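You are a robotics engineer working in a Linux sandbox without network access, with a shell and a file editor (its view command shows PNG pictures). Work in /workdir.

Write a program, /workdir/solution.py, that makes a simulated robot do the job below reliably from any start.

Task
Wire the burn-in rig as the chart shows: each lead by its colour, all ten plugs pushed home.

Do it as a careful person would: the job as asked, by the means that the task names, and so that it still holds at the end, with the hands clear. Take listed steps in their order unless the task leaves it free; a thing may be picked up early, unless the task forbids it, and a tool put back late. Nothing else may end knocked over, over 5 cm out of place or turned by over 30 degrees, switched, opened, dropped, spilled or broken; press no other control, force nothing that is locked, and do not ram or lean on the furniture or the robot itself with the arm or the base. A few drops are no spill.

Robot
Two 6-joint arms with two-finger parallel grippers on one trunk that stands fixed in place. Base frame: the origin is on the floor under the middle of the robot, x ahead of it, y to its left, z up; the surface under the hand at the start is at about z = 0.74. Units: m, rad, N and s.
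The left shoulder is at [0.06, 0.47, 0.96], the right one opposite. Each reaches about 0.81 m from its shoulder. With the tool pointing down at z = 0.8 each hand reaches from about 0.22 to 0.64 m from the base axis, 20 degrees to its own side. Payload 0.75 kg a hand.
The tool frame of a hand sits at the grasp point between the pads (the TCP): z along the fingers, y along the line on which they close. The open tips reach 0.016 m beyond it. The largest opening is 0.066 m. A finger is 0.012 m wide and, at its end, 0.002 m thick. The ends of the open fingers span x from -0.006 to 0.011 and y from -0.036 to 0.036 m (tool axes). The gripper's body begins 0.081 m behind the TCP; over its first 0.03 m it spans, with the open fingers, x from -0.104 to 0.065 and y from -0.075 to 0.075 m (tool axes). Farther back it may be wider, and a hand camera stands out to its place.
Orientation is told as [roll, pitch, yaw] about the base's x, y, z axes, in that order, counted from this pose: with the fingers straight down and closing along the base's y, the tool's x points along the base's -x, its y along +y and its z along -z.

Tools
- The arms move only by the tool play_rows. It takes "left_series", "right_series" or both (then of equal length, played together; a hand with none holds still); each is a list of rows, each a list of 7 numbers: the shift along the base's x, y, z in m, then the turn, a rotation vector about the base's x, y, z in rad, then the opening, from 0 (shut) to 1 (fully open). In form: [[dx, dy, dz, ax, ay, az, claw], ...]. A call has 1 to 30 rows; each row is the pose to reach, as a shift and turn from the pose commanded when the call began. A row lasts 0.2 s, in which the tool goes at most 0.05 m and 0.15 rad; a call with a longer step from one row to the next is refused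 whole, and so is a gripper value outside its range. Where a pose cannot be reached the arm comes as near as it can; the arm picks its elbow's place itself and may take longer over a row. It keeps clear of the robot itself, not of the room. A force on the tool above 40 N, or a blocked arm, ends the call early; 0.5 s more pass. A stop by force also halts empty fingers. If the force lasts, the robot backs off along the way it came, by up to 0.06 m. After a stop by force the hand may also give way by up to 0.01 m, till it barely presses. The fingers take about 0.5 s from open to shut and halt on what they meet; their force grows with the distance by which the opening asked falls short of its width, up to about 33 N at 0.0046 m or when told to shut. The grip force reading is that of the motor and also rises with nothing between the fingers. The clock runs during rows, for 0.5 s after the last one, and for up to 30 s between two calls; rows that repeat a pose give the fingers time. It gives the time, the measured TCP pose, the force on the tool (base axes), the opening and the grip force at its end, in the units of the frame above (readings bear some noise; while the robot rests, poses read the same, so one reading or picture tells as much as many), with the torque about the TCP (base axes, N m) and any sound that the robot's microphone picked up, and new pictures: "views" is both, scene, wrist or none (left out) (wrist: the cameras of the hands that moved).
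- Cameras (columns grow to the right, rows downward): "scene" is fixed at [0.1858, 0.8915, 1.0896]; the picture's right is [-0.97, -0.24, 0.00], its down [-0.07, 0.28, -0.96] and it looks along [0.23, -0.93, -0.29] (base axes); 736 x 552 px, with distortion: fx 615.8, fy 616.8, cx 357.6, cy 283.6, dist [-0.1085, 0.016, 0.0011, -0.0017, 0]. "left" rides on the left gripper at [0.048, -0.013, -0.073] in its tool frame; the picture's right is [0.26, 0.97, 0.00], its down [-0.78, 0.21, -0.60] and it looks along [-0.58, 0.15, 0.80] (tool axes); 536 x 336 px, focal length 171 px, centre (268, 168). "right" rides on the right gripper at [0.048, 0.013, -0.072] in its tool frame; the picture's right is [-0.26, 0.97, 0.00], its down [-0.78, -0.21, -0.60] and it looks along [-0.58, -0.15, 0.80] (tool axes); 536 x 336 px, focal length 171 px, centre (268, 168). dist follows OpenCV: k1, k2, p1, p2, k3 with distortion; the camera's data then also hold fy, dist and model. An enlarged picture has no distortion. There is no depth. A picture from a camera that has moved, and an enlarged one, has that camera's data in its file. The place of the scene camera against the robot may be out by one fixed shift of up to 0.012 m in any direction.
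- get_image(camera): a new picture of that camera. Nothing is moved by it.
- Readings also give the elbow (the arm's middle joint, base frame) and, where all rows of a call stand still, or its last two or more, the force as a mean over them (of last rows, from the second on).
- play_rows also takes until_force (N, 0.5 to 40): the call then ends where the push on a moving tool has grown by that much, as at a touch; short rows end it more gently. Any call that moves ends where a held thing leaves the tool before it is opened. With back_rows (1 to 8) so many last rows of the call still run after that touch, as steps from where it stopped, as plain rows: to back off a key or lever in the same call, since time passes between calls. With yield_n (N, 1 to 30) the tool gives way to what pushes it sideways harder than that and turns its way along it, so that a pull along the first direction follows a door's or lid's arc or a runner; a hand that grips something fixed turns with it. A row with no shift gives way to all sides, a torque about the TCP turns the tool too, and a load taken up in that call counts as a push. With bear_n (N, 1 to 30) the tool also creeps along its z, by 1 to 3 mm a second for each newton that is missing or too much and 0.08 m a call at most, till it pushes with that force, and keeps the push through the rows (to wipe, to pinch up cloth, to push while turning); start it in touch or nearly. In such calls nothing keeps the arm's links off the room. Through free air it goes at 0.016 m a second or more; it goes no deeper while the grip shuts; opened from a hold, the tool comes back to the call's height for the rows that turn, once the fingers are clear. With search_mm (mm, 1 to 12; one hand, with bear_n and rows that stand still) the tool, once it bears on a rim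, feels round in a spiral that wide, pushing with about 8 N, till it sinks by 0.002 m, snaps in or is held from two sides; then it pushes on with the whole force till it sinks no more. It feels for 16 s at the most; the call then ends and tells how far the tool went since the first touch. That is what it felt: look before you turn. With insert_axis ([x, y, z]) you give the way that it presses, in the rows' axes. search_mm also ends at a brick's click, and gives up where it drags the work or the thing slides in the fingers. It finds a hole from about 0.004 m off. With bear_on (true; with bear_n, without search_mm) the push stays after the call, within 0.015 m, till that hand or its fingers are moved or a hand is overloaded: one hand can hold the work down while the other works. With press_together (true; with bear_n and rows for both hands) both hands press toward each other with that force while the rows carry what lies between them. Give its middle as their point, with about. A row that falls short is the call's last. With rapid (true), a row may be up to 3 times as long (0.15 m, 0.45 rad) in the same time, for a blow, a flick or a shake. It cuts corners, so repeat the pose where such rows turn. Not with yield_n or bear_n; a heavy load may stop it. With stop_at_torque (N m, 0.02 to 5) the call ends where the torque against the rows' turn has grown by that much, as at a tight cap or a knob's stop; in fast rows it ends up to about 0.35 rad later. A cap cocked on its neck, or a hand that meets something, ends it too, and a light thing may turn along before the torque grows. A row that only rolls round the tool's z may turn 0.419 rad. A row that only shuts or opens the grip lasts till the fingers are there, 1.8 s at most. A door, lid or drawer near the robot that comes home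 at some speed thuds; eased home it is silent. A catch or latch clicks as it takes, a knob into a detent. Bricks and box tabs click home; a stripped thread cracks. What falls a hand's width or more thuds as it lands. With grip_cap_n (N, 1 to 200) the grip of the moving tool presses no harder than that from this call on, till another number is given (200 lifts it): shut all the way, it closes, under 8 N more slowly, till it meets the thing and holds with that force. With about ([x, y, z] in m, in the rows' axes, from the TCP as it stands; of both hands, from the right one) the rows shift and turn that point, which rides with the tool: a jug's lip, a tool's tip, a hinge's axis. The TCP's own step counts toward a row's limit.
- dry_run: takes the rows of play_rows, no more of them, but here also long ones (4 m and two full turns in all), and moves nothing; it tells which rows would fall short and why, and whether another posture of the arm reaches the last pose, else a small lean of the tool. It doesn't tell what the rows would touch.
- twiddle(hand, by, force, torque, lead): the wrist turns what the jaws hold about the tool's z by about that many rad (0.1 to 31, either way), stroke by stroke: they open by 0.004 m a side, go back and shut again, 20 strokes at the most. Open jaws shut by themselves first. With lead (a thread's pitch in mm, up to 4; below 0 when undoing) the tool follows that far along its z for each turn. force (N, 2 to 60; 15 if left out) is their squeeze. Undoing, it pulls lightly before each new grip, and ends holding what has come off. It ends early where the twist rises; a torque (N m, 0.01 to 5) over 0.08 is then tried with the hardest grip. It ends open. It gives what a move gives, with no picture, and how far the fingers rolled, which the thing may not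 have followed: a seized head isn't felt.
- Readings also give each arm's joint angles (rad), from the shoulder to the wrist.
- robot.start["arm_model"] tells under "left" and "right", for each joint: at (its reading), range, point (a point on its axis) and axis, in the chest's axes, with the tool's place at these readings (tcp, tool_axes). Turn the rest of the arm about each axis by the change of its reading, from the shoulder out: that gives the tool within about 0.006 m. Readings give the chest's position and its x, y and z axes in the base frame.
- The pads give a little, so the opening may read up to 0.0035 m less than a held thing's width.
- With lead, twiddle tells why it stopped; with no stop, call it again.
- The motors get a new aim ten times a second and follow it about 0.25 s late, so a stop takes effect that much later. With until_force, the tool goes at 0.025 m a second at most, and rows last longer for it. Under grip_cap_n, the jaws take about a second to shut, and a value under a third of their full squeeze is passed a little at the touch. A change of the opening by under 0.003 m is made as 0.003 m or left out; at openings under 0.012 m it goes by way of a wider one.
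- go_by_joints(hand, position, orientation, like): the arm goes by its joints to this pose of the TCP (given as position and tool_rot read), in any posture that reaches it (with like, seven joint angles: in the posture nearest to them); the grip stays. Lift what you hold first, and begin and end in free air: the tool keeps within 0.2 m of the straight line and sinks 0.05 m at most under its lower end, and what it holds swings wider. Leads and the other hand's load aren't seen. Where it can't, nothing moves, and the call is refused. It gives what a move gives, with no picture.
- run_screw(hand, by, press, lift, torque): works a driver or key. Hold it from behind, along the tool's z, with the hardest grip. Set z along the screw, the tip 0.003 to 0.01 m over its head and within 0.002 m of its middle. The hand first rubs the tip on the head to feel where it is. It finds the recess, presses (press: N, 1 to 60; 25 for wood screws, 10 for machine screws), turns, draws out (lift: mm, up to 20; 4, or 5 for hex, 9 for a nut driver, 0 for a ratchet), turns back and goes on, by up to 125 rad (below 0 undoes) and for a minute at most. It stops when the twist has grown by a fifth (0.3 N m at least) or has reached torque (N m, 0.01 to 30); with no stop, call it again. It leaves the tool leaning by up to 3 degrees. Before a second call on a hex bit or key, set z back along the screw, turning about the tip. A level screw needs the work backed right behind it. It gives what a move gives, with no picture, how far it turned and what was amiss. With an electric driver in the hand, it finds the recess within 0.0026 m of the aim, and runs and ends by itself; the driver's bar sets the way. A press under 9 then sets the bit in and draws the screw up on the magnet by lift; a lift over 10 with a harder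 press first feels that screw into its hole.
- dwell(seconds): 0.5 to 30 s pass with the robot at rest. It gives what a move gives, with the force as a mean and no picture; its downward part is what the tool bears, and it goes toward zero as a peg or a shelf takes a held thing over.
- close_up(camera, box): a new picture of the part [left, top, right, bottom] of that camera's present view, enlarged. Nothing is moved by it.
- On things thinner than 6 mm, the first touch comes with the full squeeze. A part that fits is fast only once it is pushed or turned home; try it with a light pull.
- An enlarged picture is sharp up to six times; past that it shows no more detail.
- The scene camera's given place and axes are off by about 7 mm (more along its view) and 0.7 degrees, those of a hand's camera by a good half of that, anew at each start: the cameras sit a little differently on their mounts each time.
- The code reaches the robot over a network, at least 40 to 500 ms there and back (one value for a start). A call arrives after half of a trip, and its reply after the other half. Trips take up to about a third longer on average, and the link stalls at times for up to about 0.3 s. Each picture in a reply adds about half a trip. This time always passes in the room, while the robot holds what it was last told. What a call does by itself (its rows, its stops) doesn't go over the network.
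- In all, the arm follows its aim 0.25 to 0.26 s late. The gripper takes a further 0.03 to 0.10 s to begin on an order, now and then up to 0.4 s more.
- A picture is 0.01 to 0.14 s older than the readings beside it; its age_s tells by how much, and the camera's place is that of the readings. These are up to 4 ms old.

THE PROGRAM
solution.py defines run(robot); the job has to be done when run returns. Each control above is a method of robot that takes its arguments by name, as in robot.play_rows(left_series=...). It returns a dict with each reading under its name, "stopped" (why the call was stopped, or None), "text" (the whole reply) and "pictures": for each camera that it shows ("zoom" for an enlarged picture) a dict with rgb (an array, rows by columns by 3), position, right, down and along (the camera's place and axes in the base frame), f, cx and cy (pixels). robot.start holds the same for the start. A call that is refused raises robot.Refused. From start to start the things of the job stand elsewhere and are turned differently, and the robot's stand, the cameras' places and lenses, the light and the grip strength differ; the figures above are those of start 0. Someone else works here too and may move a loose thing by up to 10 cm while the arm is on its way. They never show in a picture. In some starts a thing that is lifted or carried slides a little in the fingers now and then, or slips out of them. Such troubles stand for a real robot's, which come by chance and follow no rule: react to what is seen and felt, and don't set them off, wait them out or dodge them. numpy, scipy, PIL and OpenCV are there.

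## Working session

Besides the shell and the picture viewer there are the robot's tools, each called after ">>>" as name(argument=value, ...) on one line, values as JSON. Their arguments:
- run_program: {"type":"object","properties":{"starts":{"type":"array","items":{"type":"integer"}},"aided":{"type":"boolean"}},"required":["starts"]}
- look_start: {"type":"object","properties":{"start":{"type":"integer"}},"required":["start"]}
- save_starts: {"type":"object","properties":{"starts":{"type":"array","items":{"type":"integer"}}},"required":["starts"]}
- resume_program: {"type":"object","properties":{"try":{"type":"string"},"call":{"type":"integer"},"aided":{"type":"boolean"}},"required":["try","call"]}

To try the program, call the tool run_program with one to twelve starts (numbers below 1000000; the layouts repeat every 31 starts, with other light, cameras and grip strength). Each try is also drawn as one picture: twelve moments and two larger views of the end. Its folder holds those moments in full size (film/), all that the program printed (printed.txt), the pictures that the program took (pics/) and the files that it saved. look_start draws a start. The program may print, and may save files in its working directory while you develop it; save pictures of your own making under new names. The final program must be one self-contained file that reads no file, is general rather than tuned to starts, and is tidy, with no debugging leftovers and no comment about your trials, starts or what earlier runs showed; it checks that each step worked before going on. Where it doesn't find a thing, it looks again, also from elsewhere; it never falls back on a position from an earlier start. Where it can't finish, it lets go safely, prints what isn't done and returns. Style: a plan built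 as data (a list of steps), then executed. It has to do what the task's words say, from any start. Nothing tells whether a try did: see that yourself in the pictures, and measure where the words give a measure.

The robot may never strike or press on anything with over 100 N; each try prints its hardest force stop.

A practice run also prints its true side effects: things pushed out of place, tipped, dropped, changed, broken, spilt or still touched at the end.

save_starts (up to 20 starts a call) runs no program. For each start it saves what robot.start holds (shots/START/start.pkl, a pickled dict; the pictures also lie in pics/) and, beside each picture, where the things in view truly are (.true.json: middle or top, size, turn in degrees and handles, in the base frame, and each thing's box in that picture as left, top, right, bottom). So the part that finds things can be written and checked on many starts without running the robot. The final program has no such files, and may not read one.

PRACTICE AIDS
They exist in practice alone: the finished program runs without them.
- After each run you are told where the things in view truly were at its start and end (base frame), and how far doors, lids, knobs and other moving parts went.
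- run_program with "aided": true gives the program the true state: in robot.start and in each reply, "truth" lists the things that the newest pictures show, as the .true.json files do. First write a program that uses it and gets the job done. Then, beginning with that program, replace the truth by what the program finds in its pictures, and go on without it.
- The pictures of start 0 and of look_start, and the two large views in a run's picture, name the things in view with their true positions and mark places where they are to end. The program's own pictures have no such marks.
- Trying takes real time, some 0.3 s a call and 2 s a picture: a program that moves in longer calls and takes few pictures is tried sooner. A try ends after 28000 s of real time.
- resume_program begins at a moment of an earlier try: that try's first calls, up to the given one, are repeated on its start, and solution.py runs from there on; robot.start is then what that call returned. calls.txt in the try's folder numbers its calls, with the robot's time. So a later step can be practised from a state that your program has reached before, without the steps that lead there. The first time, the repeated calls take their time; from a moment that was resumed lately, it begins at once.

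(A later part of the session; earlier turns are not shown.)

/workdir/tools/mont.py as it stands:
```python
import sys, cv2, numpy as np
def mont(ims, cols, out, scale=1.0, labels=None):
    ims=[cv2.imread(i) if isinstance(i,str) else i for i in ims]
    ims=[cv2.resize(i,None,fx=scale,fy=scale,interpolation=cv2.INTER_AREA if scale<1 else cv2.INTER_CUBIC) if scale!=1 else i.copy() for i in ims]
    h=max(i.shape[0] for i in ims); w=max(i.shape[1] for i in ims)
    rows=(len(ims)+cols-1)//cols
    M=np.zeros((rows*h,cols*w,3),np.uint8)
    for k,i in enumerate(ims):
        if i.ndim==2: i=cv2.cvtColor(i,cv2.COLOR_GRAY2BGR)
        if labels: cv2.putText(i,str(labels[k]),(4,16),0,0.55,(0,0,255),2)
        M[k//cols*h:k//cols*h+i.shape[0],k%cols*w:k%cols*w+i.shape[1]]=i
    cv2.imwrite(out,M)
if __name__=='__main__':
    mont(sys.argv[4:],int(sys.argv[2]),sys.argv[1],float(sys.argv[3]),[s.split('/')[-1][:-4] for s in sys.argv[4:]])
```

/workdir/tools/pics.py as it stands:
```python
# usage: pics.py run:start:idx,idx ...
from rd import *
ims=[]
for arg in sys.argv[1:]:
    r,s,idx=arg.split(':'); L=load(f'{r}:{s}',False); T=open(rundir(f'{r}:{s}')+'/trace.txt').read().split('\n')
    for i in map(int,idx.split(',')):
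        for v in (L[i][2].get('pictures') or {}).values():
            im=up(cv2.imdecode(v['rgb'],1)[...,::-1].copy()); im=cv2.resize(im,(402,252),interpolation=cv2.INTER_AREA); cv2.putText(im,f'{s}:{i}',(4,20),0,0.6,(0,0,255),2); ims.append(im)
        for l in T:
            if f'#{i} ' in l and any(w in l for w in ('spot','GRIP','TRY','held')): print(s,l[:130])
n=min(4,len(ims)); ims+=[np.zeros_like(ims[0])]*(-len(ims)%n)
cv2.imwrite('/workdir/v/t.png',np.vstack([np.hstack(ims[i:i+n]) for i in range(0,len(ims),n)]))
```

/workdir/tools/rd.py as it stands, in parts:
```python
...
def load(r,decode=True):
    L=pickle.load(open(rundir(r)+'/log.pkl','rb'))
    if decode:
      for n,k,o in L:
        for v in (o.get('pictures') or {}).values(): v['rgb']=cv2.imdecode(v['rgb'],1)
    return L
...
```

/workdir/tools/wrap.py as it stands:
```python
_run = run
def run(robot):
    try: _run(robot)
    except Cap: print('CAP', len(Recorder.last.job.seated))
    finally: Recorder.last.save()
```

```bash
cd /workdir/tools && cat > calls.py <<'EOF'
from rd import *
r=sys.argv[1]; L=load(r,False); a,b=map(int,sys.argv[2:4])
for i in range(a,b):
    n,k,o=L[i]
    if n=='play_rows':
        s='left' if 'left_series' in k else 'right'; R=np.array(k[s+'_series'])
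        print(i,'%.0f'%o['time'],s[0],len(R),k.get('until_force',''),(R[-1,:3]*1000).round(),(np.array(o[s+'_position'])*1000).round(),o[s+'_wrist_force'],o[s+'_finger_gap'],str(o['stopped'] or '')[:60])
    else: print(i,n)
EOF
python calls.py 27:1 211 224; grep -E "GRIP|TUG|lowered|gripped" ../runs/027_start1/trace.txt | sed -n 13,32p | cut -c1-150;  python pics.py 27:1:204,206,228,230 27:0:186,188,241,243 >/dev/null;  grep -E "GRIP|TUG|lowered|gripped" ../runs/027_start0/trace.txt | sed -n 10,36p | cut -c1-150
```

```text
211 398 l 2  [ 2. -0.  1.] [428. 395. 780.] [-0.8, 0.5, 0.7] 0.0319 
212 399 l 2  [-0.  1.  1.] [426. 395. 779.] [-0.6, -0.8, -1.0] 0.0319 
213 400 l 2  [1. 1. 1.] [428. 397. 780.] [0.1, 0.1, -1.1] 0.0319 
214 402 l 3 12 [ -0.  -0. -12.] [428. 396. 771.] [-2.4, -0.1, 1.0] 0.0319 
215 403 l 2 4 [-0.  1. -9.] [429. 396. 764.] [-2.0, 0.3, 2.1] 0.0319 
216 405 l 5  [0. 0. 0.] [429. 397. 763.] [-3.5, 0.1, 5.7] 0.0189 
217 408 l 13 24 [-38. -70.  24.] [422. 394. 779.] [-0.8, 0.1, -0.5] 0.0189 stopped in row 3 (left hand): the force on the tool changed 
218 412 l 8 24 [6. 3. 7.] [429. 389. 790.] [-4.9, -4.0, 7.0] 0.0188 
219 414 l 2  [-2.  6. -7.] [430. 388. 788.] [-6.4, -6.9, 15.3] 0.0188 
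220 415 l 2  [-2.  8. -4.] [430. 388. 788.] [-7.5, -7.6, 20.0] 0.0188 
221 416 l 2  [-2.  8. -4.] [431. 388. 788.] [-9.8, -10.7, 24.2] 0.0188 
222 418 l 2  [-3.  7. -4.] [431. 388. 787.] [-11.6, -14.4, 32.9] 0.0188 
223 419 l 2  [-3.  7. -4.] [430. 386. 788.] [-4.2, -1.7, 3.5] 0.0188 stopped in row 2 (left hand): the force on the tool passed i
 388 #206 GRIP [-23. 390.8 5.5] 35.13 0.00 0.00 (left relay 21.00 0.40 0 0 12.00 1.50)
 403 #206 lowered [ 0.8 -1.2 -0.5 -5.4 -3. -5.4]
 405 #206 gripped 18.90 -0.49 [ 0.6 -1. -1.2 -5.7 -6.1 1.6]
 439 #234 GRIP [-32.3 373.8 20.8] 44.43 0.97 1.42 (left relay 39.00 0.49 0 -2.16 7.00 8.50)
 457 #242 GRIP [-30.7 383.6 15.8] 48.58 0.53 0.00 (left relay 21.00 0.66 0 -0.11 12.00 1.50)
 468 #242 lowered [ 0.7 -0.9 -1.4 0.4 -3.3 -3.1]
 471 #242 gripped 5.70 -1.48 [-5. -2.7 -3.2 8.7 17.6 -7.4]
 486 #257 GRIP [-29.6 382.4 7.6] 45.68 0.00 0.00 (left relay 50.00 0.00 0 0.00 12.00 8.50)
 501 #257 lowered [ 1.2 -0.7 -0.9 1.4 -2.6 -2. ]
 503 #257 gripped 0.80 -0.93 [ 1.2 -1.9 -1.6 -6. -4.6 -6.8]
 510 #271 NO GRIP ([-32.6 384.3 6.2] 28.57 0.00 0.00)
 516 #275 TUG 23 [-0. 0.4 0. ] ([-82.7 355.6 14.4] (left relay 14.00 0 0 0 16.00 8.50)) [-111.8 232.3 2. ]
 538 #275 lowered [ 0.8 -0.5 -0.7 -5.2 -4.9 4.7]
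 540 #275 gripped 1.50 0.00 [-0.3 0.9 -0.5 3.4 1.9 3.6]
 572 #298 GRIP [-56.6 266.7 6.3] 13.60 0.00 0.00 (left direct 14.00 0.45 0.00 0.00 12.00 8.50)
 585 #298 lowered [-2.6 0.8 -0.9 4.4 1.4 4.5]
 587 #298 gripped 18.80 -0.88 [-3.3 1.3 -0.8 8.7 6.1 1.2]
 641 #340 GRIP [-110.9 289.7 6.3] 80.44 0.00 0.00 (left direct 14.00 0.45 0.00 0.00 12.00 8.50)
 655 #340 lowered [-0.9 2.1 -0.9 4.7 6.1 3.1]
 657 #340 gripped 18.80 -0.88 [-1.2 1.3 -1. 4.4 4.4 -2.8]
 292 #167 GRIP [ -18.5 -153.7 6.2] -105.24 0.00 0.00 (right relay 39.00 0.40 3.14 0.65 7.00 8.50)
 313 #174 GRIP [ -18.5 -151. 5.4] -104.13 0.00 0.00 (left relay 39.00 0.40 0 0.65 7.00 8.50)
 332 #180 GRIP [ -18.7 -153.8 6.4] -105.42 0.00 0.00 (right relay 39.00 0.40 3.14 0.65 7.00 8.50)
 341 #183 NO GRIP ([ -18.2 -151.6 5.4] -104.05 0.00 0.00)
 348 #187 TUG 20 [-0. -0.2 0. ] ([-64.7 135.8 14.4] (left relay 14.00 0 3.14 0 16.00 8.50)) [-96.4 233.1 2. ]
 365 #187 lowered [-0.1 -0.2 0.7 1.2 0.1 -3.3]
 367 #187 gripped 0.00 0.00 [-0.3 -0.3 0.8 1.1 0.3 -1.3]
 387 #204 GRIP [ -18.7 -153.9 6.4] -105.45 0.00 0.00 (right relay 50.00 0.40 3.14 0.65 7.00 8.50)
 408 #211 GRIP [ -18.5 -151.3 5.5] -104.16 0.00 0.00 (left relay 39.00 0.40 0 0.65 7.00 8.50)
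 438 #220 GRIP [ -18.4 -151.3 5.6] -103.94 0.00 0.00 (left relay 50.00 0.20 0 0.74 7.00 8.50)
 452 #220 lowered [-0.5 -1.6 0.8 8.8 6.8 -0.9]
 457 #220 gripped 0.00 3.20 [ 1.4 -2.9 3.5 7.6 -0.1 -0.6]
 470 #238 NO GRIP ([ -32.6 -147.7 5.2] -109.23 0.00 0.00)
 477 #242 TUG 17 [-0. -0.1 0. ] ([-48. 77.5 14.4] (left relay 14.00 0 3.14 0 16.00 8.50)) [-121.4 193.9 2. ]
 499 #242 lowered [ 0.1 0.4 0.6 -2.2 -0.4 -2.4]
 501 #242 gripped 2.30 0.00 [-1.4 1.6 0.8 6.2 9.5 -1.3]
 542 #276 GRIP [-28.5 -59.6 4.2] -56.03 0.00 0.00 (left direct 19.00 0.62 0.00 0.00 12.00 8.50)
 555 #276 lowered [-0.5 -1.5 0.7 -4.3 -2.5 -1.1]
 557 #276 gripped 18.70 0.00 [-0.8 -1.1 0.7 -3.6 3. -1.7]
 610 #320 GRIP [-64.1 392.3 6.7] 84.09 0.00 0.00 (left direct 14.00 0.27 0.00 0.00 12.00 8.50)
 622 #320 lowered [ 1.6 0.2 -0.5 -1.3 -8.9 -0.6]
 624 #320 gripped 10.50 -0.52 [-1.6 0.8 -0.5 5.2 2.3 0.7]
 672 #362 GRIP [ -85.2 -388.3 5.8] -80.01 0.00 0.00 (right direct 14.00 0.45 0.00 0.00 12.00 8.50)
 682 #362 lowered [ 2.4 0. 0.6 1.7 -8.6 0.4]
 684 #362 gripped 18.70 0.00 [-1.8 -0.5 -0.1 -8.2 1.5 2.7]
 733 #401 GRIP [-136.6 -270. 7.5] -93.71 0.00 0.00 (right direct 14.00 0.45 0.00 0.00 12.00 8.50)
 743 #401 lowered [ 2.1 1.5 -0.8 7.6 -4.2 0.2]
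```

View /workdir/v/t.png

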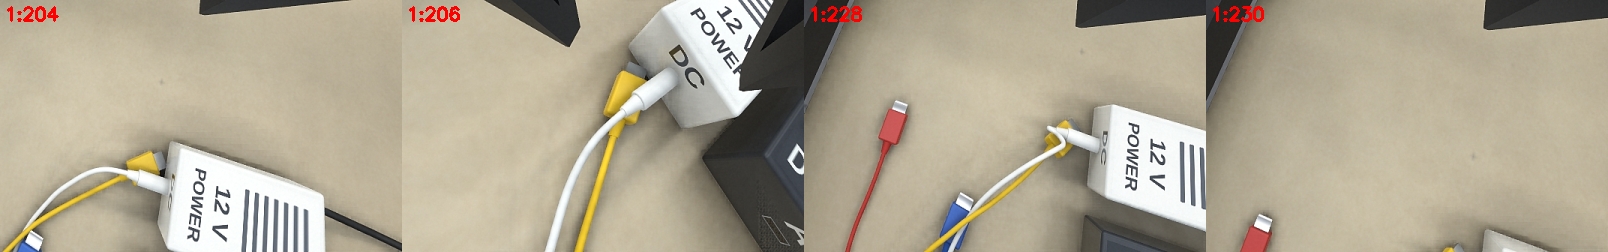

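```bash
cd /workdir; awk '$1>=280 && $1<=345' runs/027_start0/trace.txt | grep -v -E "spot|sight" | cut -c1-150 | head -24; awk '$1>=840 && $1<=925' runs/027_start4/trace.txt | grep -v -E "spot|sight|near" | cut -c1-190 | tail -32
```

```text
 283 #164 grip (right relay 39.00 0.40 3.14 0.65 7.00 8.50) 18.14 4.51
 283 #164 place inf False
 292 #167 close 0.97 [-0.5 -1.4 0.5] 6.20 -0.02 0.00 0.00
 292 #167 grip (right relay 39.00 0.40 3.14 0.65 7.00 8.50) 16.01 5.10
 292 #167 GRIP [ -18.5 -153.7 6.2] -105.24 0.00 0.00 (right relay 39.00 0.40 3.14 0.65 7.00 8.50)
 292 #167 place inf False
 292 #167 NOT PICKED True
 292 #167 TRY yellow SOURCE 1
 301 #170 grip (left relay 39.00 0.40 0 0.65 7.00 8.50) 19.79 4.18
 301 #170 place inf False
 313 #174 close 0.99 [ 0.1 1. -0. ] 5.43 -0.00 0.00 0.00
 313 #174 grip (left relay 39.00 0.40 0 0.65 7.00 8.50) 17.96 4.13
 313 #174 GRIP [ -18.5 -151. 5.4] -104.13 0.00 0.00 (left relay 39.00 0.40 0 0.65 7.00 8.50)
 313 #174 place inf False
 313 #174 NOT PICKED True
 313 #174 TRY yellow SOURCE 1
 323 #177 grip (right relay 39.00 0.40 3.14 0.65 7.00 8.50) 22.35 4.17
 323 #177 place inf False
 332 #180 close 0.91 [-1. -1.9 1. ] 6.42 -0.02 0.00 0.00
 332 #180 grip (right relay 39.00 0.40 3.14 0.65 7.00 8.50) 20.10 5.37
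 332 #180 GRIP [ -18.7 -153.8 6.4] -105.42 0.00 0.00 (right relay 39.00 0.40 3.14 0.65 7.00 8.50)
 332 #180 place inf False
 332 #180 NOT PICKED True
 332 #180 TRY yellow SOURCE 1
 850 #518 laid 1.80 [-3. 0.4 1.9 -6. 7.9 -4.9]
 853 #518 TRY white POWER DC
 861 #535 grip (left direct 14.00 0.35 0.00 0.00 12.00 8.50) 0.72 8.50
 870 #538 close 0.97 [-0.8 2.6 -0.6] 5.09 0.00 0.00 0.00
 870 #538 grip (left direct 14.00 0.35 0.00 0.00 12.00 8.50) -1.28 8.09
 870 #538 GRIP [-218.4 256.4 5.1] -102.82 0.00 0.00 (left direct 14.00 0.35 0.00 0.00 12.00 8.50)
 877 #538 lowered [-2.8 1.8 -0.2 3. 6.4 -4.5]
 879 #538 gripped 10.30 0.00 [ -4.3 2.3 -0.5 6.2 14.2 -10.6]
 892 #548 held 0.80 [ 1.1 -0.3 -1.6 0. -9.4 -13.8]
 895 #552 held 0.79 [ 4.6 1.5 -3.9 16.6 181. 64.2]
 909 #552 push 4 0.00 [ 4.1 -2.9 2.3 -3. -9.7 -3. ] [-5.1 1.7 1.7] [0. 0. 0. 0. 0. 0.] 10.30 None 
 910 #552 push 8 0.00 [ 4.3 -3.6 1. -3. -9.7 -14. ] [-14.7 3.3 6.3] [-0.3 -0.1 0.5 0. 0. 0. ] 10.30 None 
 912 #552 push 12 0.00 [ 4.3 -3.8 0.9 -8.1 -2. -8.5] [-15.7 2.6 3.9] [-2.3 0.3 2.4 0. 0.1 0.1] 10.60 None 
 913 #552 push 15 0.00 [ 4.5 -3.9 0.8 -3. -2.6 -8.5] [-19.4 3.1 3.6] [-3.4 0.5 3.6 0.1 0.1 0.1] 10.60 None 
 915 #552 push 16.00 0.00 [ 4.8 -3.6 1.3 -17.2 46.5 -7.4] [-17.2 3.7 2.2] [-4.8 0.8 4.7 0.1 0.1 0.1] 10.60 None 
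 916 #552 no snap [-1.7 -3.2 -0.2 4.3 -3.7 -8.1]
 916 #572 held 0.77 [ 7.5 1.9 -3.2 24.2 232.4 98.3]
 916 #572 PROBE out 0.31 flex [-0.5 0.7 -0.2 0. 5.1 -1.7] plug [ 5.3 -0.7 -3.8 29.7 233.5 89. ]
 918 #575 held 0.83 [ -0.3 0.6 0.2 40. 424.1 156.9]
 918 #575 cannot 9.31 [ 0.4 0.6 2.3 0.2 -0.7 -0.1]
 918 #575 INSERT FAILED 10.60
 918 #575 place inf False
```

```bash
cd /workdir/tools && grep -h " held " ../runs/02[67]_*/trace.txt | awk '{print ($4<0.7)?"<.7":($4<0.8)?"<.8":($4<0.9)?"<.9":"ok"}' | sort | uniq -c; python pics.py 27:4:538,548,552,572,575,596,600 | cut -c1-100; grep " held " ../runs/027_start4/trace.txt | tail -3
```

```text
      6 <.8
     59 <.9
    298 ok
4  870 #538 GRIP [-218.4 256.4 5.1] -102.82 0.00 0.00 (left direct 14.00 0.35 0.00 0.00 12.00 8.50)
4  892 #548 held 0.80 [ 1.1 -0.3 -1.6 0. -9.4 -13.8]
4  895 #552 held 0.79 [ 4.6 1.5 -3.9 16.6 181. 64.2]
4  916 #572 held 0.77 [ 7.5 1.9 -3.2 24.2 232.4 98.3]
4  918 #575 held 0.83 [ -0.3 0.6 0.2 40. 424.1 156.9]
4  940 #575 TRY white POWER DC
 918 #575 held 0.83 [ -0.3 0.6 0.2 40. 424.1 156.9]
 987 #607 held 0.80 [ -0.4 -0.5 -1.3 1.6 3.2 -13. ]
 990 #611 held 0.80 [-0. 0.1 -0.1 -0. 13.5 6.4]
```

View /workdir/v/t.png

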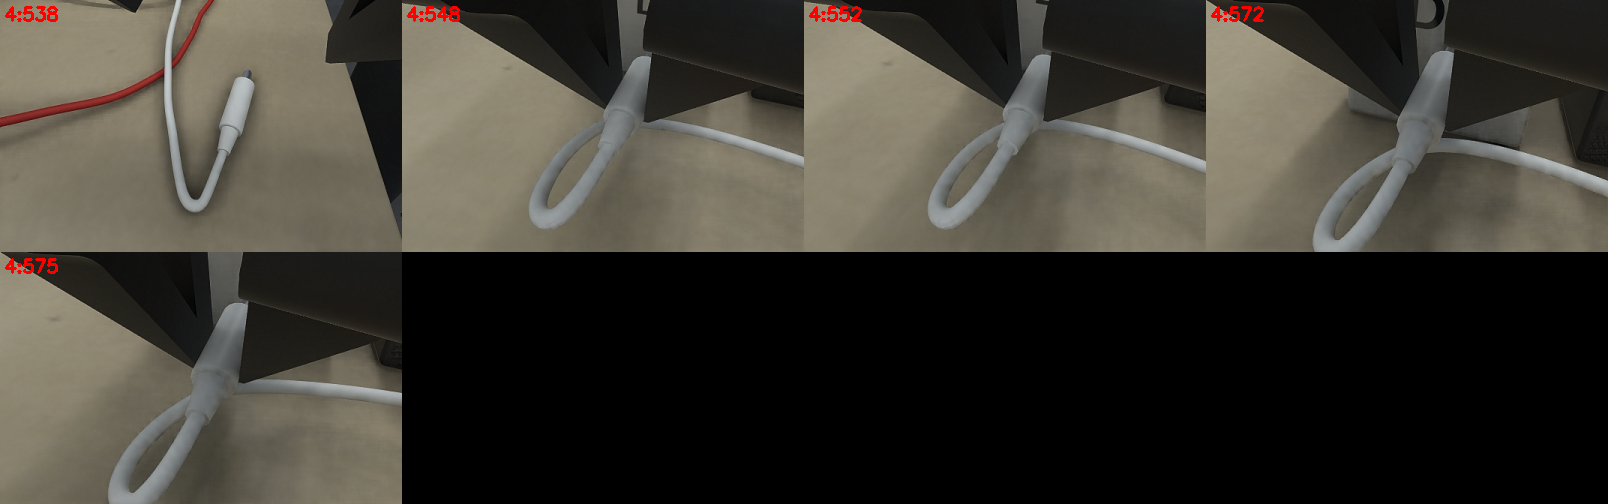

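```bash
cd /workdir; ls; wc -l src/*.py tools/*.py; cat dev.sh; cat src/a_base.py
```

```text
cache
dev.sh
pics
runs
shots
solution.py
src
start0
tools
v
   182 src/a_base.py
   205 src/b_rig.py
   269 src/c_arm.py
    61 src/d_hand.py
   147 src/e_plug.py
   145 src/f_find.py
    81 src/fb_chart.py
   257 src/g_plan.py
   469 src/h_job.py
    59 src/z_run.py
    42 tools/ba.py
    43 tools/base0.py
    23 tools/blk.py
     6 tools/build.py
    33 tools/cal1.py
    49 tools/cal2.py
     8 tools/calls.py
    16 tools/chart.py
    14 tools/chart2.py
    19 tools/chart3.py
    11 tools/chart4.py
    19 tools/col.py
    10 tools/dbg1.py
    18 tools/det.py
     8 tools/ed.py
    44 tools/exp1.py
    14 tools/exp10.py
     7 tools/exp11.py
    20 tools/exp12.py
    58 tools/exp2.py
   132 tools/exp3.py
    16 tools/exp4.py
    17 tools/exp5.py
    13 tools/exp6.py
    13 tools/exp7.py
    15 tools/exp8.py
    14 tools/exp9.py
    46 tools/fing.py
    19 tools/font.py
    20 tools/geo.py
    27 tools/ins.py
    11 tools/ins2.py
     5 tools/ins3.py
    63 tools/kin.py
    18 tools/mkclose.py
    23 tools/mkexp.py
    14 tools/mont.py
    14 tools/mr.py
    11 tools/om.py
    25 tools/ortho.py
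     8 tools/pic.py
    12 tools/pics.py
    44 tools/plugdim.py
    17 tools/pstat.py
    13 tools/pushes.py
    42 tools/rd.py
    34 tools/rec.py
    21 tools/relay.py
    37 tools/rigba.py
    31 tools/rigcal.py
    62 tools/sfm.py
    22 tools/stand.py
    21 tools/stand2.py
    26 tools/stat.py
    20 tools/steps.py
    19 tools/stiff.py
    18 tools/stiff2.py
    10 tools/stiff3.py
    19 tools/tclose.py
    14 tools/tfar.py
    13 tools/tins.py
    11 tools/tplan.py
    35 tools/trace.py
    19 tools/tri.py
    14 tools/ttug.py
     5 tools/wrap.py
  3440 total
cd /workdir && python tools/build.py solution.py src/[a-y]*.py tools/rec.py src/z_run.py tools/wrap.py && python -c "import solution"
import collections
import functools
import itertools
import math
import re  # DEV

import cv2
import numpy as np
from scipy.spatial.transform import Rotation

MM = 0.001
TABLE = 0.74
X, Y, Z = np.eye(3)
trace = lambda *a: None  # DEV


# ---------------------------------------------------------------- poses

def unit(v):
    return v / np.maximum(np.linalg.norm(v, axis=-1, keepdims=True), 1e-12)


def turn(vector):
    return cv2.Rodrigues(np.asarray(vector, float))[0]


def turn_of(matrix):
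    return Rotation.from_matrix(matrix).as_rotvec()


def pose(place=(0, 0, 0), axes=None):
    out = np.eye(4)
    out[:3, 3] = place
    if axes is not None:
        out[:3, :3] = axes
    return out


def inverse(frame):
    return pose(-frame[:3, :3].T @ frame[:3, 3], frame[:3, :3].T)


def carry(frame, points):
    return np.asarray(points, float) @ frame[:3, :3].T + frame[:3, 3]


def shifted(frame, shift):
    return pose(frame[:3, 3] + shift, frame[:3, :3])


def slide(shift):
    return np.r_[shift, 0, 0, 0]


def nudged(frame, step, pivot=None):
    """The frame shifted by step[:3] and turned by step[3:] about the pivot (its own origin if none)."""
    pivot = frame[:3, 3] if pivot is None else pivot
    spin = turn(step[3:])
    return pose(pivot + spin @ (frame[:3, 3] - pivot) + step[:3], spin @ frame[:3, :3])


def step_between(start, end, pivot=None):
    """The step for which nudged(start, step, pivot) is end."""
    pivot = start[:3, 3] if pivot is None else pivot
    spin = end[:3, :3] @ start[:3, :3].T
    return np.r_[end[:3, 3] - pivot - spin @ (start[:3, 3] - pivot), turn_of(spin)]


def tool_axes(heading, lean=0.0):
    """Fingers down, the camera looking along the heading, the tips leaning that way."""
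    return turn(heading * Z) @ turn(-lean * Y) @ np.diag([-1.0, 1.0, -1.0])


def heading_of(vector):
    return math.atan2(vector[1], vector[0])


def wrapped(angle):
    return (angle + math.pi) % (2 * math.pi) - math.pi


# ---------------------------------------------------------------- pictures

class Picture:
    """One image with its lens; points are given in the camera's own axes."""

    def __init__(self, data):
        self.rgb = np.asarray(data['rgb'], np.float32)
        self.grey = self.rgb.mean(2)
        self.focal = float(data['f'])
        self.centre = np.array([data['cx'], data['cy']], float) - 0.5
        self.size = np.array(self.grey.shape[::-1])
        axes = np.array([data['right'], data['down'], data['along']], float).T
        self.stated = pose(data['position'], Rotation.from_matrix(axes).as_matrix())

    def pixels(self, points):
        return points[..., :2] / np.maximum(points[..., 2:], 1e-3) * self.focal + self.centre

    def rays(self, pixels):
        flat = (np.asarray(pixels, float) - self.centre) / self.focal
        return np.concatenate([flat, np.ones_like(flat[..., :1])], -1)

    def shows(self, points, margin=0.0):
        pixels = self.pixels(points)
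        return (points[..., 2] > 0.02) & ((pixels >= margin) & (pixels <= self.size - 1 - margin)).all(-1)


def sample(image, pixels):
    pixels = np.asarray(pixels, np.float32)
    return cv2.remap(image, pixels[..., 0], pixels[..., 1], cv2.INTER_LINEAR, borderMode=cv2.BORDER_REPLICATE)


def flattened(picture, camera, corner, across, down, size):
    """The picture redrawn on the plane corner + column * across + row * down, and where it covers it."""
    lens = np.array([[picture.focal, 0, picture.centre[0]], [0, picture.focal, picture.centre[1]], [0, 0, 1]])
    warp = lens @ camera[:3, :3].T @ np.c_[across, down, corner - camera[:3, 3]]
    image = cv2.warpPerspective(picture.rgb, warp, size, flags=cv2.INTER_LINEAR | cv2.WARP_INVERSE_MAP)
    seen = cv2.warpPerspective(np.ones(picture.grey.shape, np.uint8), warp, size,
                               flags=cv2.INTER_NEAREST | cv2.WARP_INVERSE_MAP)
    depth = warp[2, 0] * np.arange(size[0]) + warp[2, 1] * np.arange(size[1])[:, None] + warp[2, 2]
    seen = (seen > 0) & (depth > 0)
    return image * seen[..., None], seen


def nearest_edges(image, pixels, normals, reach, least):
    """How far along each normal the image rises most steeply, and whether it rises by at least that much."""
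    steps = np.arange(-int(reach) - 2, int(reach) + 3, dtype=float)
    line = pixels[:, None] + normals[:, None] * steps[:, None]
    side = normals[:, None, ::-1] * [0.7, -0.7]
    profile = (sample(image, line - side) + sample(image, line) + sample(image, line + side)) / 3
    rise = profile[:, 2:] - profile[:, :-2]
    peak = (rise[:, 1:-1] >= rise[:, :-2]) & (rise[:, 1:-1] >= rise[:, 2:])
    best = np.argmax(np.where(peak, rise[:, 1:-1], 0) / (1 + (steps[2:-2] / (reach + 0.5)) ** 2), 1)
    rows = np.arange(len(best))
    before, top, after = rise[rows, best], rise[rows, best + 1], rise[rows, best + 2]
    fraction = 0.5 * (before - after) / np.minimum(before - 2 * top + after, -1e-6)
    return steps[2:-2][best] + np.clip(fraction, -0.5, 0.5), peak[rows, best] & (top > least)


def fit_camera(prior, pivot, spread, measure, reaches, guess=None):
    """Refine the camera's pose against a model until the model's edges lie on the picture's.

    measure(camera, reach) yields (picture, model points, normals, offsets, weights).  spread is the prior's
    information matrix about the pivot.  Returns the pose, the information that the pictures gave, and the
    number of edge points that agree.
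    """
    camera, gained, agreeing = prior if guess is None else guess, np.zeros((6, 6)), 0
    for reach in reaches:
        slopes, misses, weights, widths = [], [], [], []
        for picture, points, normals, offsets, weight in measure(camera, reach):
            local = carry(inverse(camera), points)
            scale = picture.focal / local[:, 2]
            pull = np.c_[normals, -(normals * local[:, :2]).sum(1) / local[:, 2]] * scale[:, None] @ camera[:3, :3].T
            slopes.append(-np.c_[pull, np.cross(points - pivot, pull)])
            misses.append(offsets)
            weights.append(weight / (0.3 ** 2 + (0.15 * MM * scale) ** 2))
            widths.append(np.maximum(0.8, 0.35 * reach * scale))
        if not slopes:
            return prior, np.zeros((6, 6)), 0
        slopes, misses, weights, widths = map(np.concatenate, (slopes, misses, weights, widths))
        moved, step = step_between(prior, camera, pivot), np.zeros(6)
        for _ in range(5):
            left = (misses - slopes @ step) / widths
            trust = weights / (1 + left ** 2) ** 2
            gained = slopes.T @ (slopes * trust[:, None])
            step = np.linalg.solve(gained + spread, slopes.T @ (trust * misses) - spread @ moved)
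        camera, agreeing = nudged(camera, step, pivot), int((abs(left) < 1).sum())
    return camera, gained, agreeing


def likely_poses(picture, camera, pivot, doubt, points, grain, agreement, keep=3):
    """Camera poses within the doubt that suit the picture best, tried in steps of about `grain` pixels."""
    pixels = picture.pixels(carry(inverse(camera), points))
    root = np.linalg.cholesky(doubt)
    slopes = np.stack([(picture.pixels(carry(inverse(nudged(camera, 0.01 * step, pivot)), points)) - pixels).ravel()
                       for step in root.T]) / 0.01
    modes, sizes, _ = np.linalg.svd(slopes / math.sqrt(len(points)), full_matrices=False)
    counts = np.minimum(2.5 * sizes[:4] / (1.5 * grain), [15, 15, 3, 1]).round().astype(int)
    grids = [np.linspace(-2.5, 2.5, 2 * count + 1) if count else [0.0] for count in counts]
    trials = np.stack(np.meshgrid(*grids), -1).reshape(-1, 4) @ modes[:, :4].T
    score = agreement(pixels + (trials @ slopes).reshape(len(trials), -1, 2), grain) - 0.004 * (trials ** 2).sum(1)
    return [nudged(camera, root @ trials[index], pivot) for index in np.argsort(-score)[:keep]]
```

```bash
cd /workdir; cat src/g_plan.py
```

```text
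from fb_chart import *
# ---------------------------------------------------------------- choosing grips and places

TOE, HEEL = FINGER_OUTLINE[1:3] * [MM, 0, MM]
STAND_FRONT, STAND_TOP, SHOULDER_RADIUS = 0.178, 0.836, 0.108
# Balls, as x, y, z and radius in the tool's frame, that the robot keeps clear of its own body, and their mirror images.
HAND_BALLS = np.array([[x, side * y, z, radius] for side in (1, -1) for x, y, z, radius in (
    (2, 33, -24, 26), (-14, 52, -39, 13), (25, 15, -85, 42), (0, 48, -90, 35), (-91, 0, -104, 20))]) * MM
SEATED = np.array([-2.0, 0, 1.0]) * MM
# How far the finger tips reach past a plug's axis: for a firm hold, and to stay above cords that lie beside it.
DEEP, SHALLOW = 8.5 * MM, 1.5 * MM
STEEPEST = 0.75
# How much wider than a plug the fingers open, and what each choice costs.
MARGINS = ((12 * MM, 0), (7 * MM, 1.5))


def seated_frame(socket):
    return pose(socket_place(socket) + SEATED)


def corners(low, high, counts=(2, 2, 2)):
    return np.stack(np.meshgrid(*map(np.linspace, low, high, counts)), -1).reshape(-1, 3)


GRIPPER_BODY = corners([-0.104, -0.075, -0.14], [0.065, 0.075, -0.081], (5, 5, 2))
CAMERA_BODY = corners([-0.015] * 3, [0.015] * 3)


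def hand_points(arm, gap):
    """Points on the fingers, and on the gripper's body and the camera, in the tool's frame."""
    heights = np.array([0, 8, 16, 26, 36, 46, 58, 72]) * MM
    front, rear, _, outer = finger_bounds(heights)
    fingers = [np.c_[x, side * (gap / 2 + outer), 16.5 * MM - heights]
               for x in (front, (front + rear) / 2, rear) for side in (1, -1)]
    return np.concatenate(fingers), np.r_[GRIPPER_BODY, arm.seat[:3, 3] + CAMERA_BODY]


def clearance(arm, tool, gap, sockets):
    """How far the hand is from the table, the boxes, the plugs in these sockets, and the robot's own stand."""
    fingers, body = hand_points(arm, gap)
    points = carry(tool, np.r_[fingers, body])
    boxes = [([0, RIG_ENDS[0], -1], [0.2, RIG_ENDS[1], RIG_TOP + 2 * MM])]
    boxes += [(socket_place(name) - [0.045, 0.01, 0.006], socket_place(name) + [0, 0.01, 0.007]) for name in sockets]
    distances = [np.maximum(low - points, points - high).max(1) for low, high in boxes]
    x, y, z = carry(inverse(arm.base) @ tool, HAND_BALLS[:, :3]).T
    from_shoulder = np.hypot(x - arm.points[1, 0], abs(y) - abs(arm.points[1, 1]))
    from_body = [np.linalg.norm(np.maximum(0, beyond), axis=0) - HAND_BALLS[:, 3] for beyond in (
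        (x - STAND_FRONT, z - STAND_TOP), (from_shoulder - SHOULDER_RADIUS, abs(z - 0.9) - 0.1))]
    return min(np.min(distances), np.min(from_body) + 2.5 * MM, points[len(fingers):, 2].min() - 5 * MM)


def at_ease(arm, tool, bend=0.25):
    """Whether the arm reaches the pose with its wrist bent by at least so much."""
    joints = arm.joints_for(tool)
    return joints is not None and joints[4] > bend and abs(joints[3]) < 1.6


def turns_short(arm, start, end):
    """Whether the joints' ranges let the hand turn the short way round between two poses that it reaches."""
    change = arm.joints_for(end, exact=False) - arm.joints_for(start, exact=False)
    return abs(arm.axes[0, 2] * change[0] + arm.sign * change[5]) < math.pi + 0.2


def upward(tool):
    """The steepest way up between the fingers."""
    return unit(Z - tool[:3, 1] * tool[2, 1])


def tips_above(tool, gap, floor):
    """The pose, drawn up as far as keeps the finger tips from lying much beyond the floor."""
    tips = carry(tool, [tip + side * (gap / 2 + 2 * MM) * Y for tip in (TOE, HEEL) for side in (1, -1)])
    lowest = floor + 3 * MM if floor else -3 * MM
    return shifted(tool, upward(tool) * max(0, lowest - tips[:, 2].min()) / upward(tool)[2])


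class Grip:
    """A way to take a plug so far behind its front: the hand leaning along it, perhaps reversed, and rolled about it."""

    def __init__(self, arm, plug, cost, width, margin, back, lean, flip=0.0, roll=0.0, reach=DEEP, direct=False):
        self.arm, self.width, self.opening, self.roll, self.reach = arm, width, width + margin, roll, reach
        self.direct, self.kind, self.posture = direct, (arm.side, back, flip, reach, direct), (arm.side, flip)
        self.info = (arm.side, 'direct' if direct else 'relay', back / MM, lean, flip, roll, margin / MM, reach / MM)  # DEV
        axes = tool_axes(flip, lean)
        toe, heel = axes @ TOE, axes @ HEEL
        deepest = plug.frame @ pose(axes=turn(roll * X)) @ pose(
            [-back, 0, -reach - min(toe[2], heel[2])] - (toe + heel) / 2 * [1, 1, 0], axes)
        self.tool = tips_above(deepest, self.opening, plug.floor)
        self.frame = inverse(plug.frame) @ self.tool
        self.depth = reach - np.linalg.norm(self.tool[:3, 3] - deepest[:3, 3])
        self.cost = cost + 900 * max(0, min(reach, 5 * MM) - self.depth)

    def laying(self, frame):
        """The tool's pose for laying the plug down at this frame, as flat as the hand can be rolled."""
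        unrolled = pose(axes=turn((np.clip(self.roll, -STEEPEST, STEEPEST) - self.roll) * X))
        return tips_above(frame @ unrolled @ self.frame, self.opening, 0)


def direct_grips(arms, plug):
    """The grips that can put the plug in straight away."""
    for arm, (margin, tight), back, lean in itertools.product(
            arms if abs(plug.roll) < STEEPEST else (), MARGINS, (14 * MM, 11 * MM, 19 * MM), (0.45, 0.55, 0.35, 0.62, 0.27)):
        yield Grip(arm, plug, tight + 8 * abs(lean - 0.44) + 300 * abs(back - 14 * MM),
                   2 * plug.shape.half_width, margin, back, lean, direct=True)


def moving_grips(arms, plug):
    """The grips, on the body's sides or faces or on the sleeve, that can only move the plug to a better place."""
    shape, edge_on = plug.shape, -math.copysign(math.pi / 2, plug.roll)
    holds = [(2 * half, back, base + slant, reach, 10 * abs(slant) + 100 * abs(back - 14 * MM) + 2 * (reach < DEEP))
             for half, base in ((shape.half_width, 0), (shape.half_height, edge_on)) for reach in (DEEP, SHALLOW)
             for back in (14 * MM, 7 * MM, 21 * MM) for slant in (0, 0.11, -0.11, 0.2, -0.2)]
    holds += [(6 * MM, back, tilt - plug.roll, DEEP, 100 * back)
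              for back in (39 * MM, 50 * MM) for tilt in (0, 0.25, -0.25, 0.43, -0.43, 0.55, -0.55, 0.65, -0.65, 0.74, -0.74)]
    for arm, (margin, tight), flip, lean, (width, back, roll, reach, cost) in itertools.product(
            arms, MARGINS, (0, math.pi), (0.0, 0.2, 0.4), holds):
        if abs(plug.roll + roll) < STEEPEST:
            yield Grip(arm, plug, 8 + cost + tight + flip / 4 + lean + 3 * abs(plug.roll + roll),
                       width, margin, back, lean + plug.pitch * math.cos(flip) / 2, flip, roll, reach)


def cord_grips(arms, stretches, end):
    """The grips on stretches of a cord, the cheaper the nearer they are to its end."""
    for stretch, arm, flip, lean, roll in itertools.product(stretches, arms, (0, math.pi), (0, 0.35), (0, 0.35, -0.35)):
        distance = np.linalg.norm(stretch.middle - end)
        if 0.04 < distance < 0.3:
            grip = Grip(arm, stretch, 40 * distance + lean + 4 * abs(roll), 3 * MM, 16 * MM, -MIDDLE[0], lean, flip, roll)
            grip.kind = tuple(np.round(stretch.middle / 0.04))
            yield grip


def crowding(clutter, grip):
    """How much of other leads lies where the fingers come down and close, from 0 to 1."""
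    half = grip.opening / 2 + 3 * MM
    points = np.mgrid[-3 * MM:12 * MM:MM, -half:half:MM, TOE[2]:1].reshape(3, -1).T
    return min(1.0, float(sample(clutter, cells(carry(grip.tool, points))[None]).sum()) / 30)


def can_insert(arm, frame, gap, socket, taken, room=2.5 * MM, bend=0.25):
    """Whether a hand whose pose in the plug's frame is this one can push it into the socket."""
    tool = seated_frame(socket) @ frame
    return (clearance(arm, tool, gap, taken) > room
            and at_ease(arm, shifted(tool, 5 * MM * X), bend) and at_ease(arm, shifted(tool, -45 * MM * X), bend))


class Errand:
    """One plug's way to its socket: chooses grips and places, and remembers those that have been tried."""

    def __init__(self, arms, colour, socket, taken):
        self.arms, self.colour, self.socket, self.taken = arms, colour, socket, taken
        self.failed_grips, self.failed_arms, self.tried_places = [], [], []

    def penalty(self, grip):
        return 4 * self.failed_grips.count(grip.kind) + 2.5 * grip.direct * self.failed_arms.count(grip.arm)

    def inserts(self, grip):
        return can_insert(grip.arm, grip.frame, grip.width + 8 * MM, self.socket, self.taken)

    def leads_home(self, grip, tool):
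        return turns_short(grip.arm, tool, seated_frame(self.socket) @ grip.frame)

    def best_grip(self, choices, clutter, posture=None):
        """The cheapest of the grips that can be made, with a preference for this posture; or None."""
        rated = []
        for grip in choices:
            room = clearance(grip.arm, grip.tool, grip.opening, self.taken)
            if room > -1 * MM and grip.depth > -1.5 * MM:
                rated.append((grip.cost + self.penalty(grip) + (18 if grip.reach == DEEP else 5) * crowding(clutter, grip)
                              + 1500 * max(0, 5 * MM - room) - 2 * (grip.posture == posture), grip))
        for cost, grip in sorted(rated, key=lambda pair: pair[0]):
            if at_ease(grip.arm, grip.tool, 0.2) and (not grip.direct or self.inserts(grip) and self.leads_home(grip, grip.tool)):
                trace('grip', grip.info, cost, grip.depth / MM)  # DEV
                return grip
        return None

    def best_place(self, plug, grip, clutter, anchor, tether):
        """A clear place where this grip can lay the plug and from which it can go into the socket, or None.

        It lies no farther than the tether from the anchor, the lead's other end.  Places are preferred that still do
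        when the cord draws the plug back and round toward its root, the part of it that stays where it is.
        """
        flat = Plug(self.colour, plug_frame(PLUG_HEIGHT * Z, np.eye(3)))
        direct = [choice for choice in direct_grips(self.arms, flat) if choice.cost < 1.6 and self.inserts(choice)]
        root = plug.middle - 0.2 * attitude(plug.heading)[:, 0]

        @functools.cache
        def next_cost(x, y, heading):
            frame = plug_frame([x, y, PLUG_HEIGHT], attitude(heading))
            return next((self.penalty(choice) for choice in sorted(direct, key=self.penalty)
                         if clearance(choice.arm, frame @ choice.frame, choice.opening, self.taken) > 8 * MM
                         and at_ease(choice.arm, frame @ choice.frame) and self.leads_home(choice, frame @ choice.frame)), 12)

        def rough_cost(middle, heading):
            move, chord = np.linalg.norm(middle - plug.middle), np.linalg.norm(middle - root)
            return (60 * float(sample(crowd, cells(middle)[None, None])[0, 0]) + 10 * move + 30 * (move < 0.035)
                    + 100 * max(0, np.linalg.norm(middle - anchor) - tether) + 15 * max(0, 0.19 - chord)
                    + 4 * abs(middle[1] - socket_place(self.socket)[1]) + 0.6 * abs(heading)
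                    + 0.8 * abs(wrapped(heading - heading_of(middle - root)))
                    + sum(4 * (np.linalg.norm(middle - place) < 0.06) for place in self.tried_places)
                    + sum(4 * (middle[0] > -0.13 and abs(middle[1] - socket_place(name)[1]) < 0.03) for name in self.taken))

        crowd, best = cv2.blur(clutter, (31, 31)) + cv2.blur(clutter, (61, 61)), (math.inf, None)
        places = itertools.product(np.mgrid[-0.24:-0.055:0.015, -0.45:0.55:0.015, PLUG_HEIGHT:1].reshape(3, -1).T,
                                   np.radians([0, 45, -45, 90, -90]))
        for cost, middle, heading in sorted(((rough_cost(*place), *place) for place in places), key=lambda entry: entry[0])[:2000]:
            frame = plug_frame(middle, attitude(heading))
            tool = grip.laying(frame)
            if cost >= best[0]:
                break
            if (clearance(grip.arm, tool, grip.opening, self.taken) > 10 * MM and at_ease(grip.arm, tool, 0.2)
                    and turns_short(grip.arm, grip.tool, tool)):
                sprung = middle + unit(plug.middle - middle) * min(0.04, np.linalg.norm(plug.middle - middle) / 2)
                swung = heading + np.clip(wrapped(heading_of(middle - root) - heading), -0.9, 0.9)
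                cost += sum(weight * next_cost(*np.round(place[:2] / 0.015) * 0.015, round(way / 0.2) * 0.2)
                            for weight, place, way in ((0.5, middle, heading), (0.3, middle, swung), (0.2, sprung, swung)))
                best = min(best, (cost, frame), key=lambda entry: entry[0])
        trace('place', best[0], best[1] is not None and (carry(best[1], MIDDLE) / MM, math.degrees(heading_of(best[1][:3, 0]))))  # DEV
        return best[1]


def tugging_place(grip, end, anchor, taken):
    """Where to draw a gripped cord so that its end follows toward the middle of the table, or None."""
    held, rated = inverse(grip.frame), []
    start = carry(grip.tool @ held, MIDDLE)
    for length, way in itertools.product((0.06, 0.09, 0.12), np.radians(np.arange(0, 360, 20))):
        shift = length * attitude(way)[:, 0]
        place, tool = start + shift, shifted(grip.tool, shift)
        drawn = np.linalg.norm(place - end) - np.linalg.norm(start - end)
        stretched = np.linalg.norm(place - anchor) - np.linalg.norm(start - anchor)
        if clearance(grip.arm, tool, grip.opening, taken) > 10 * MM and at_ease(grip.arm, tool, 0.2):
            rated.append((2 * abs(place[0] + 0.11) + 2 * max(0, stretched) - min(drawn, 0.09), tool @ held))
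    return min(rated, key=lambda entry: entry[0])[1] if rated else None


def wiring_order(chart, plugs):
    """The (colour, socket, plug's place) to work through, so that no plug gets buried and no lead dragged."""
    jobs = []
    for colour, sockets in chart.items():
        sockets = sorted(sockets, key=SOCKETS.get)
        places = sorted((plug.middle for plug in plugs if plug.colour == colour), key=lambda place: place[1])
        if len(places) < len(sockets):
            nearest = min(sockets, key=lambda name: min([abs(socket_place(name)[1] - p[1]) for p in places], default=0))
            places = [places[0] if places and name == nearest else None for name in sockets]
        jobs += [(colour, socket, place) for socket, place in zip(sockets, places)]

    def cost(job):
        colour, socket, place = job
        if place is None:
            return 1000
        mouth, others = socket_place(socket), [other for other in jobs if other is not job and other[2] is not None]
        buried = sum(p[0] > -0.11 and abs(p[1] - mouth[1]) < 0.055 for _, _, p in others)
        drag = sum(max(0, np.linalg.norm(mouth - p) - np.linalg.norm(place - p)) for c, _, p in others if c == colour)
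        return 10 * buried + 100 * drag - 20 * place[0]

    order = []
    while jobs:
        order.append(jobs.pop(int(np.argmin([cost(job) for job in jobs]))))
    return order
```

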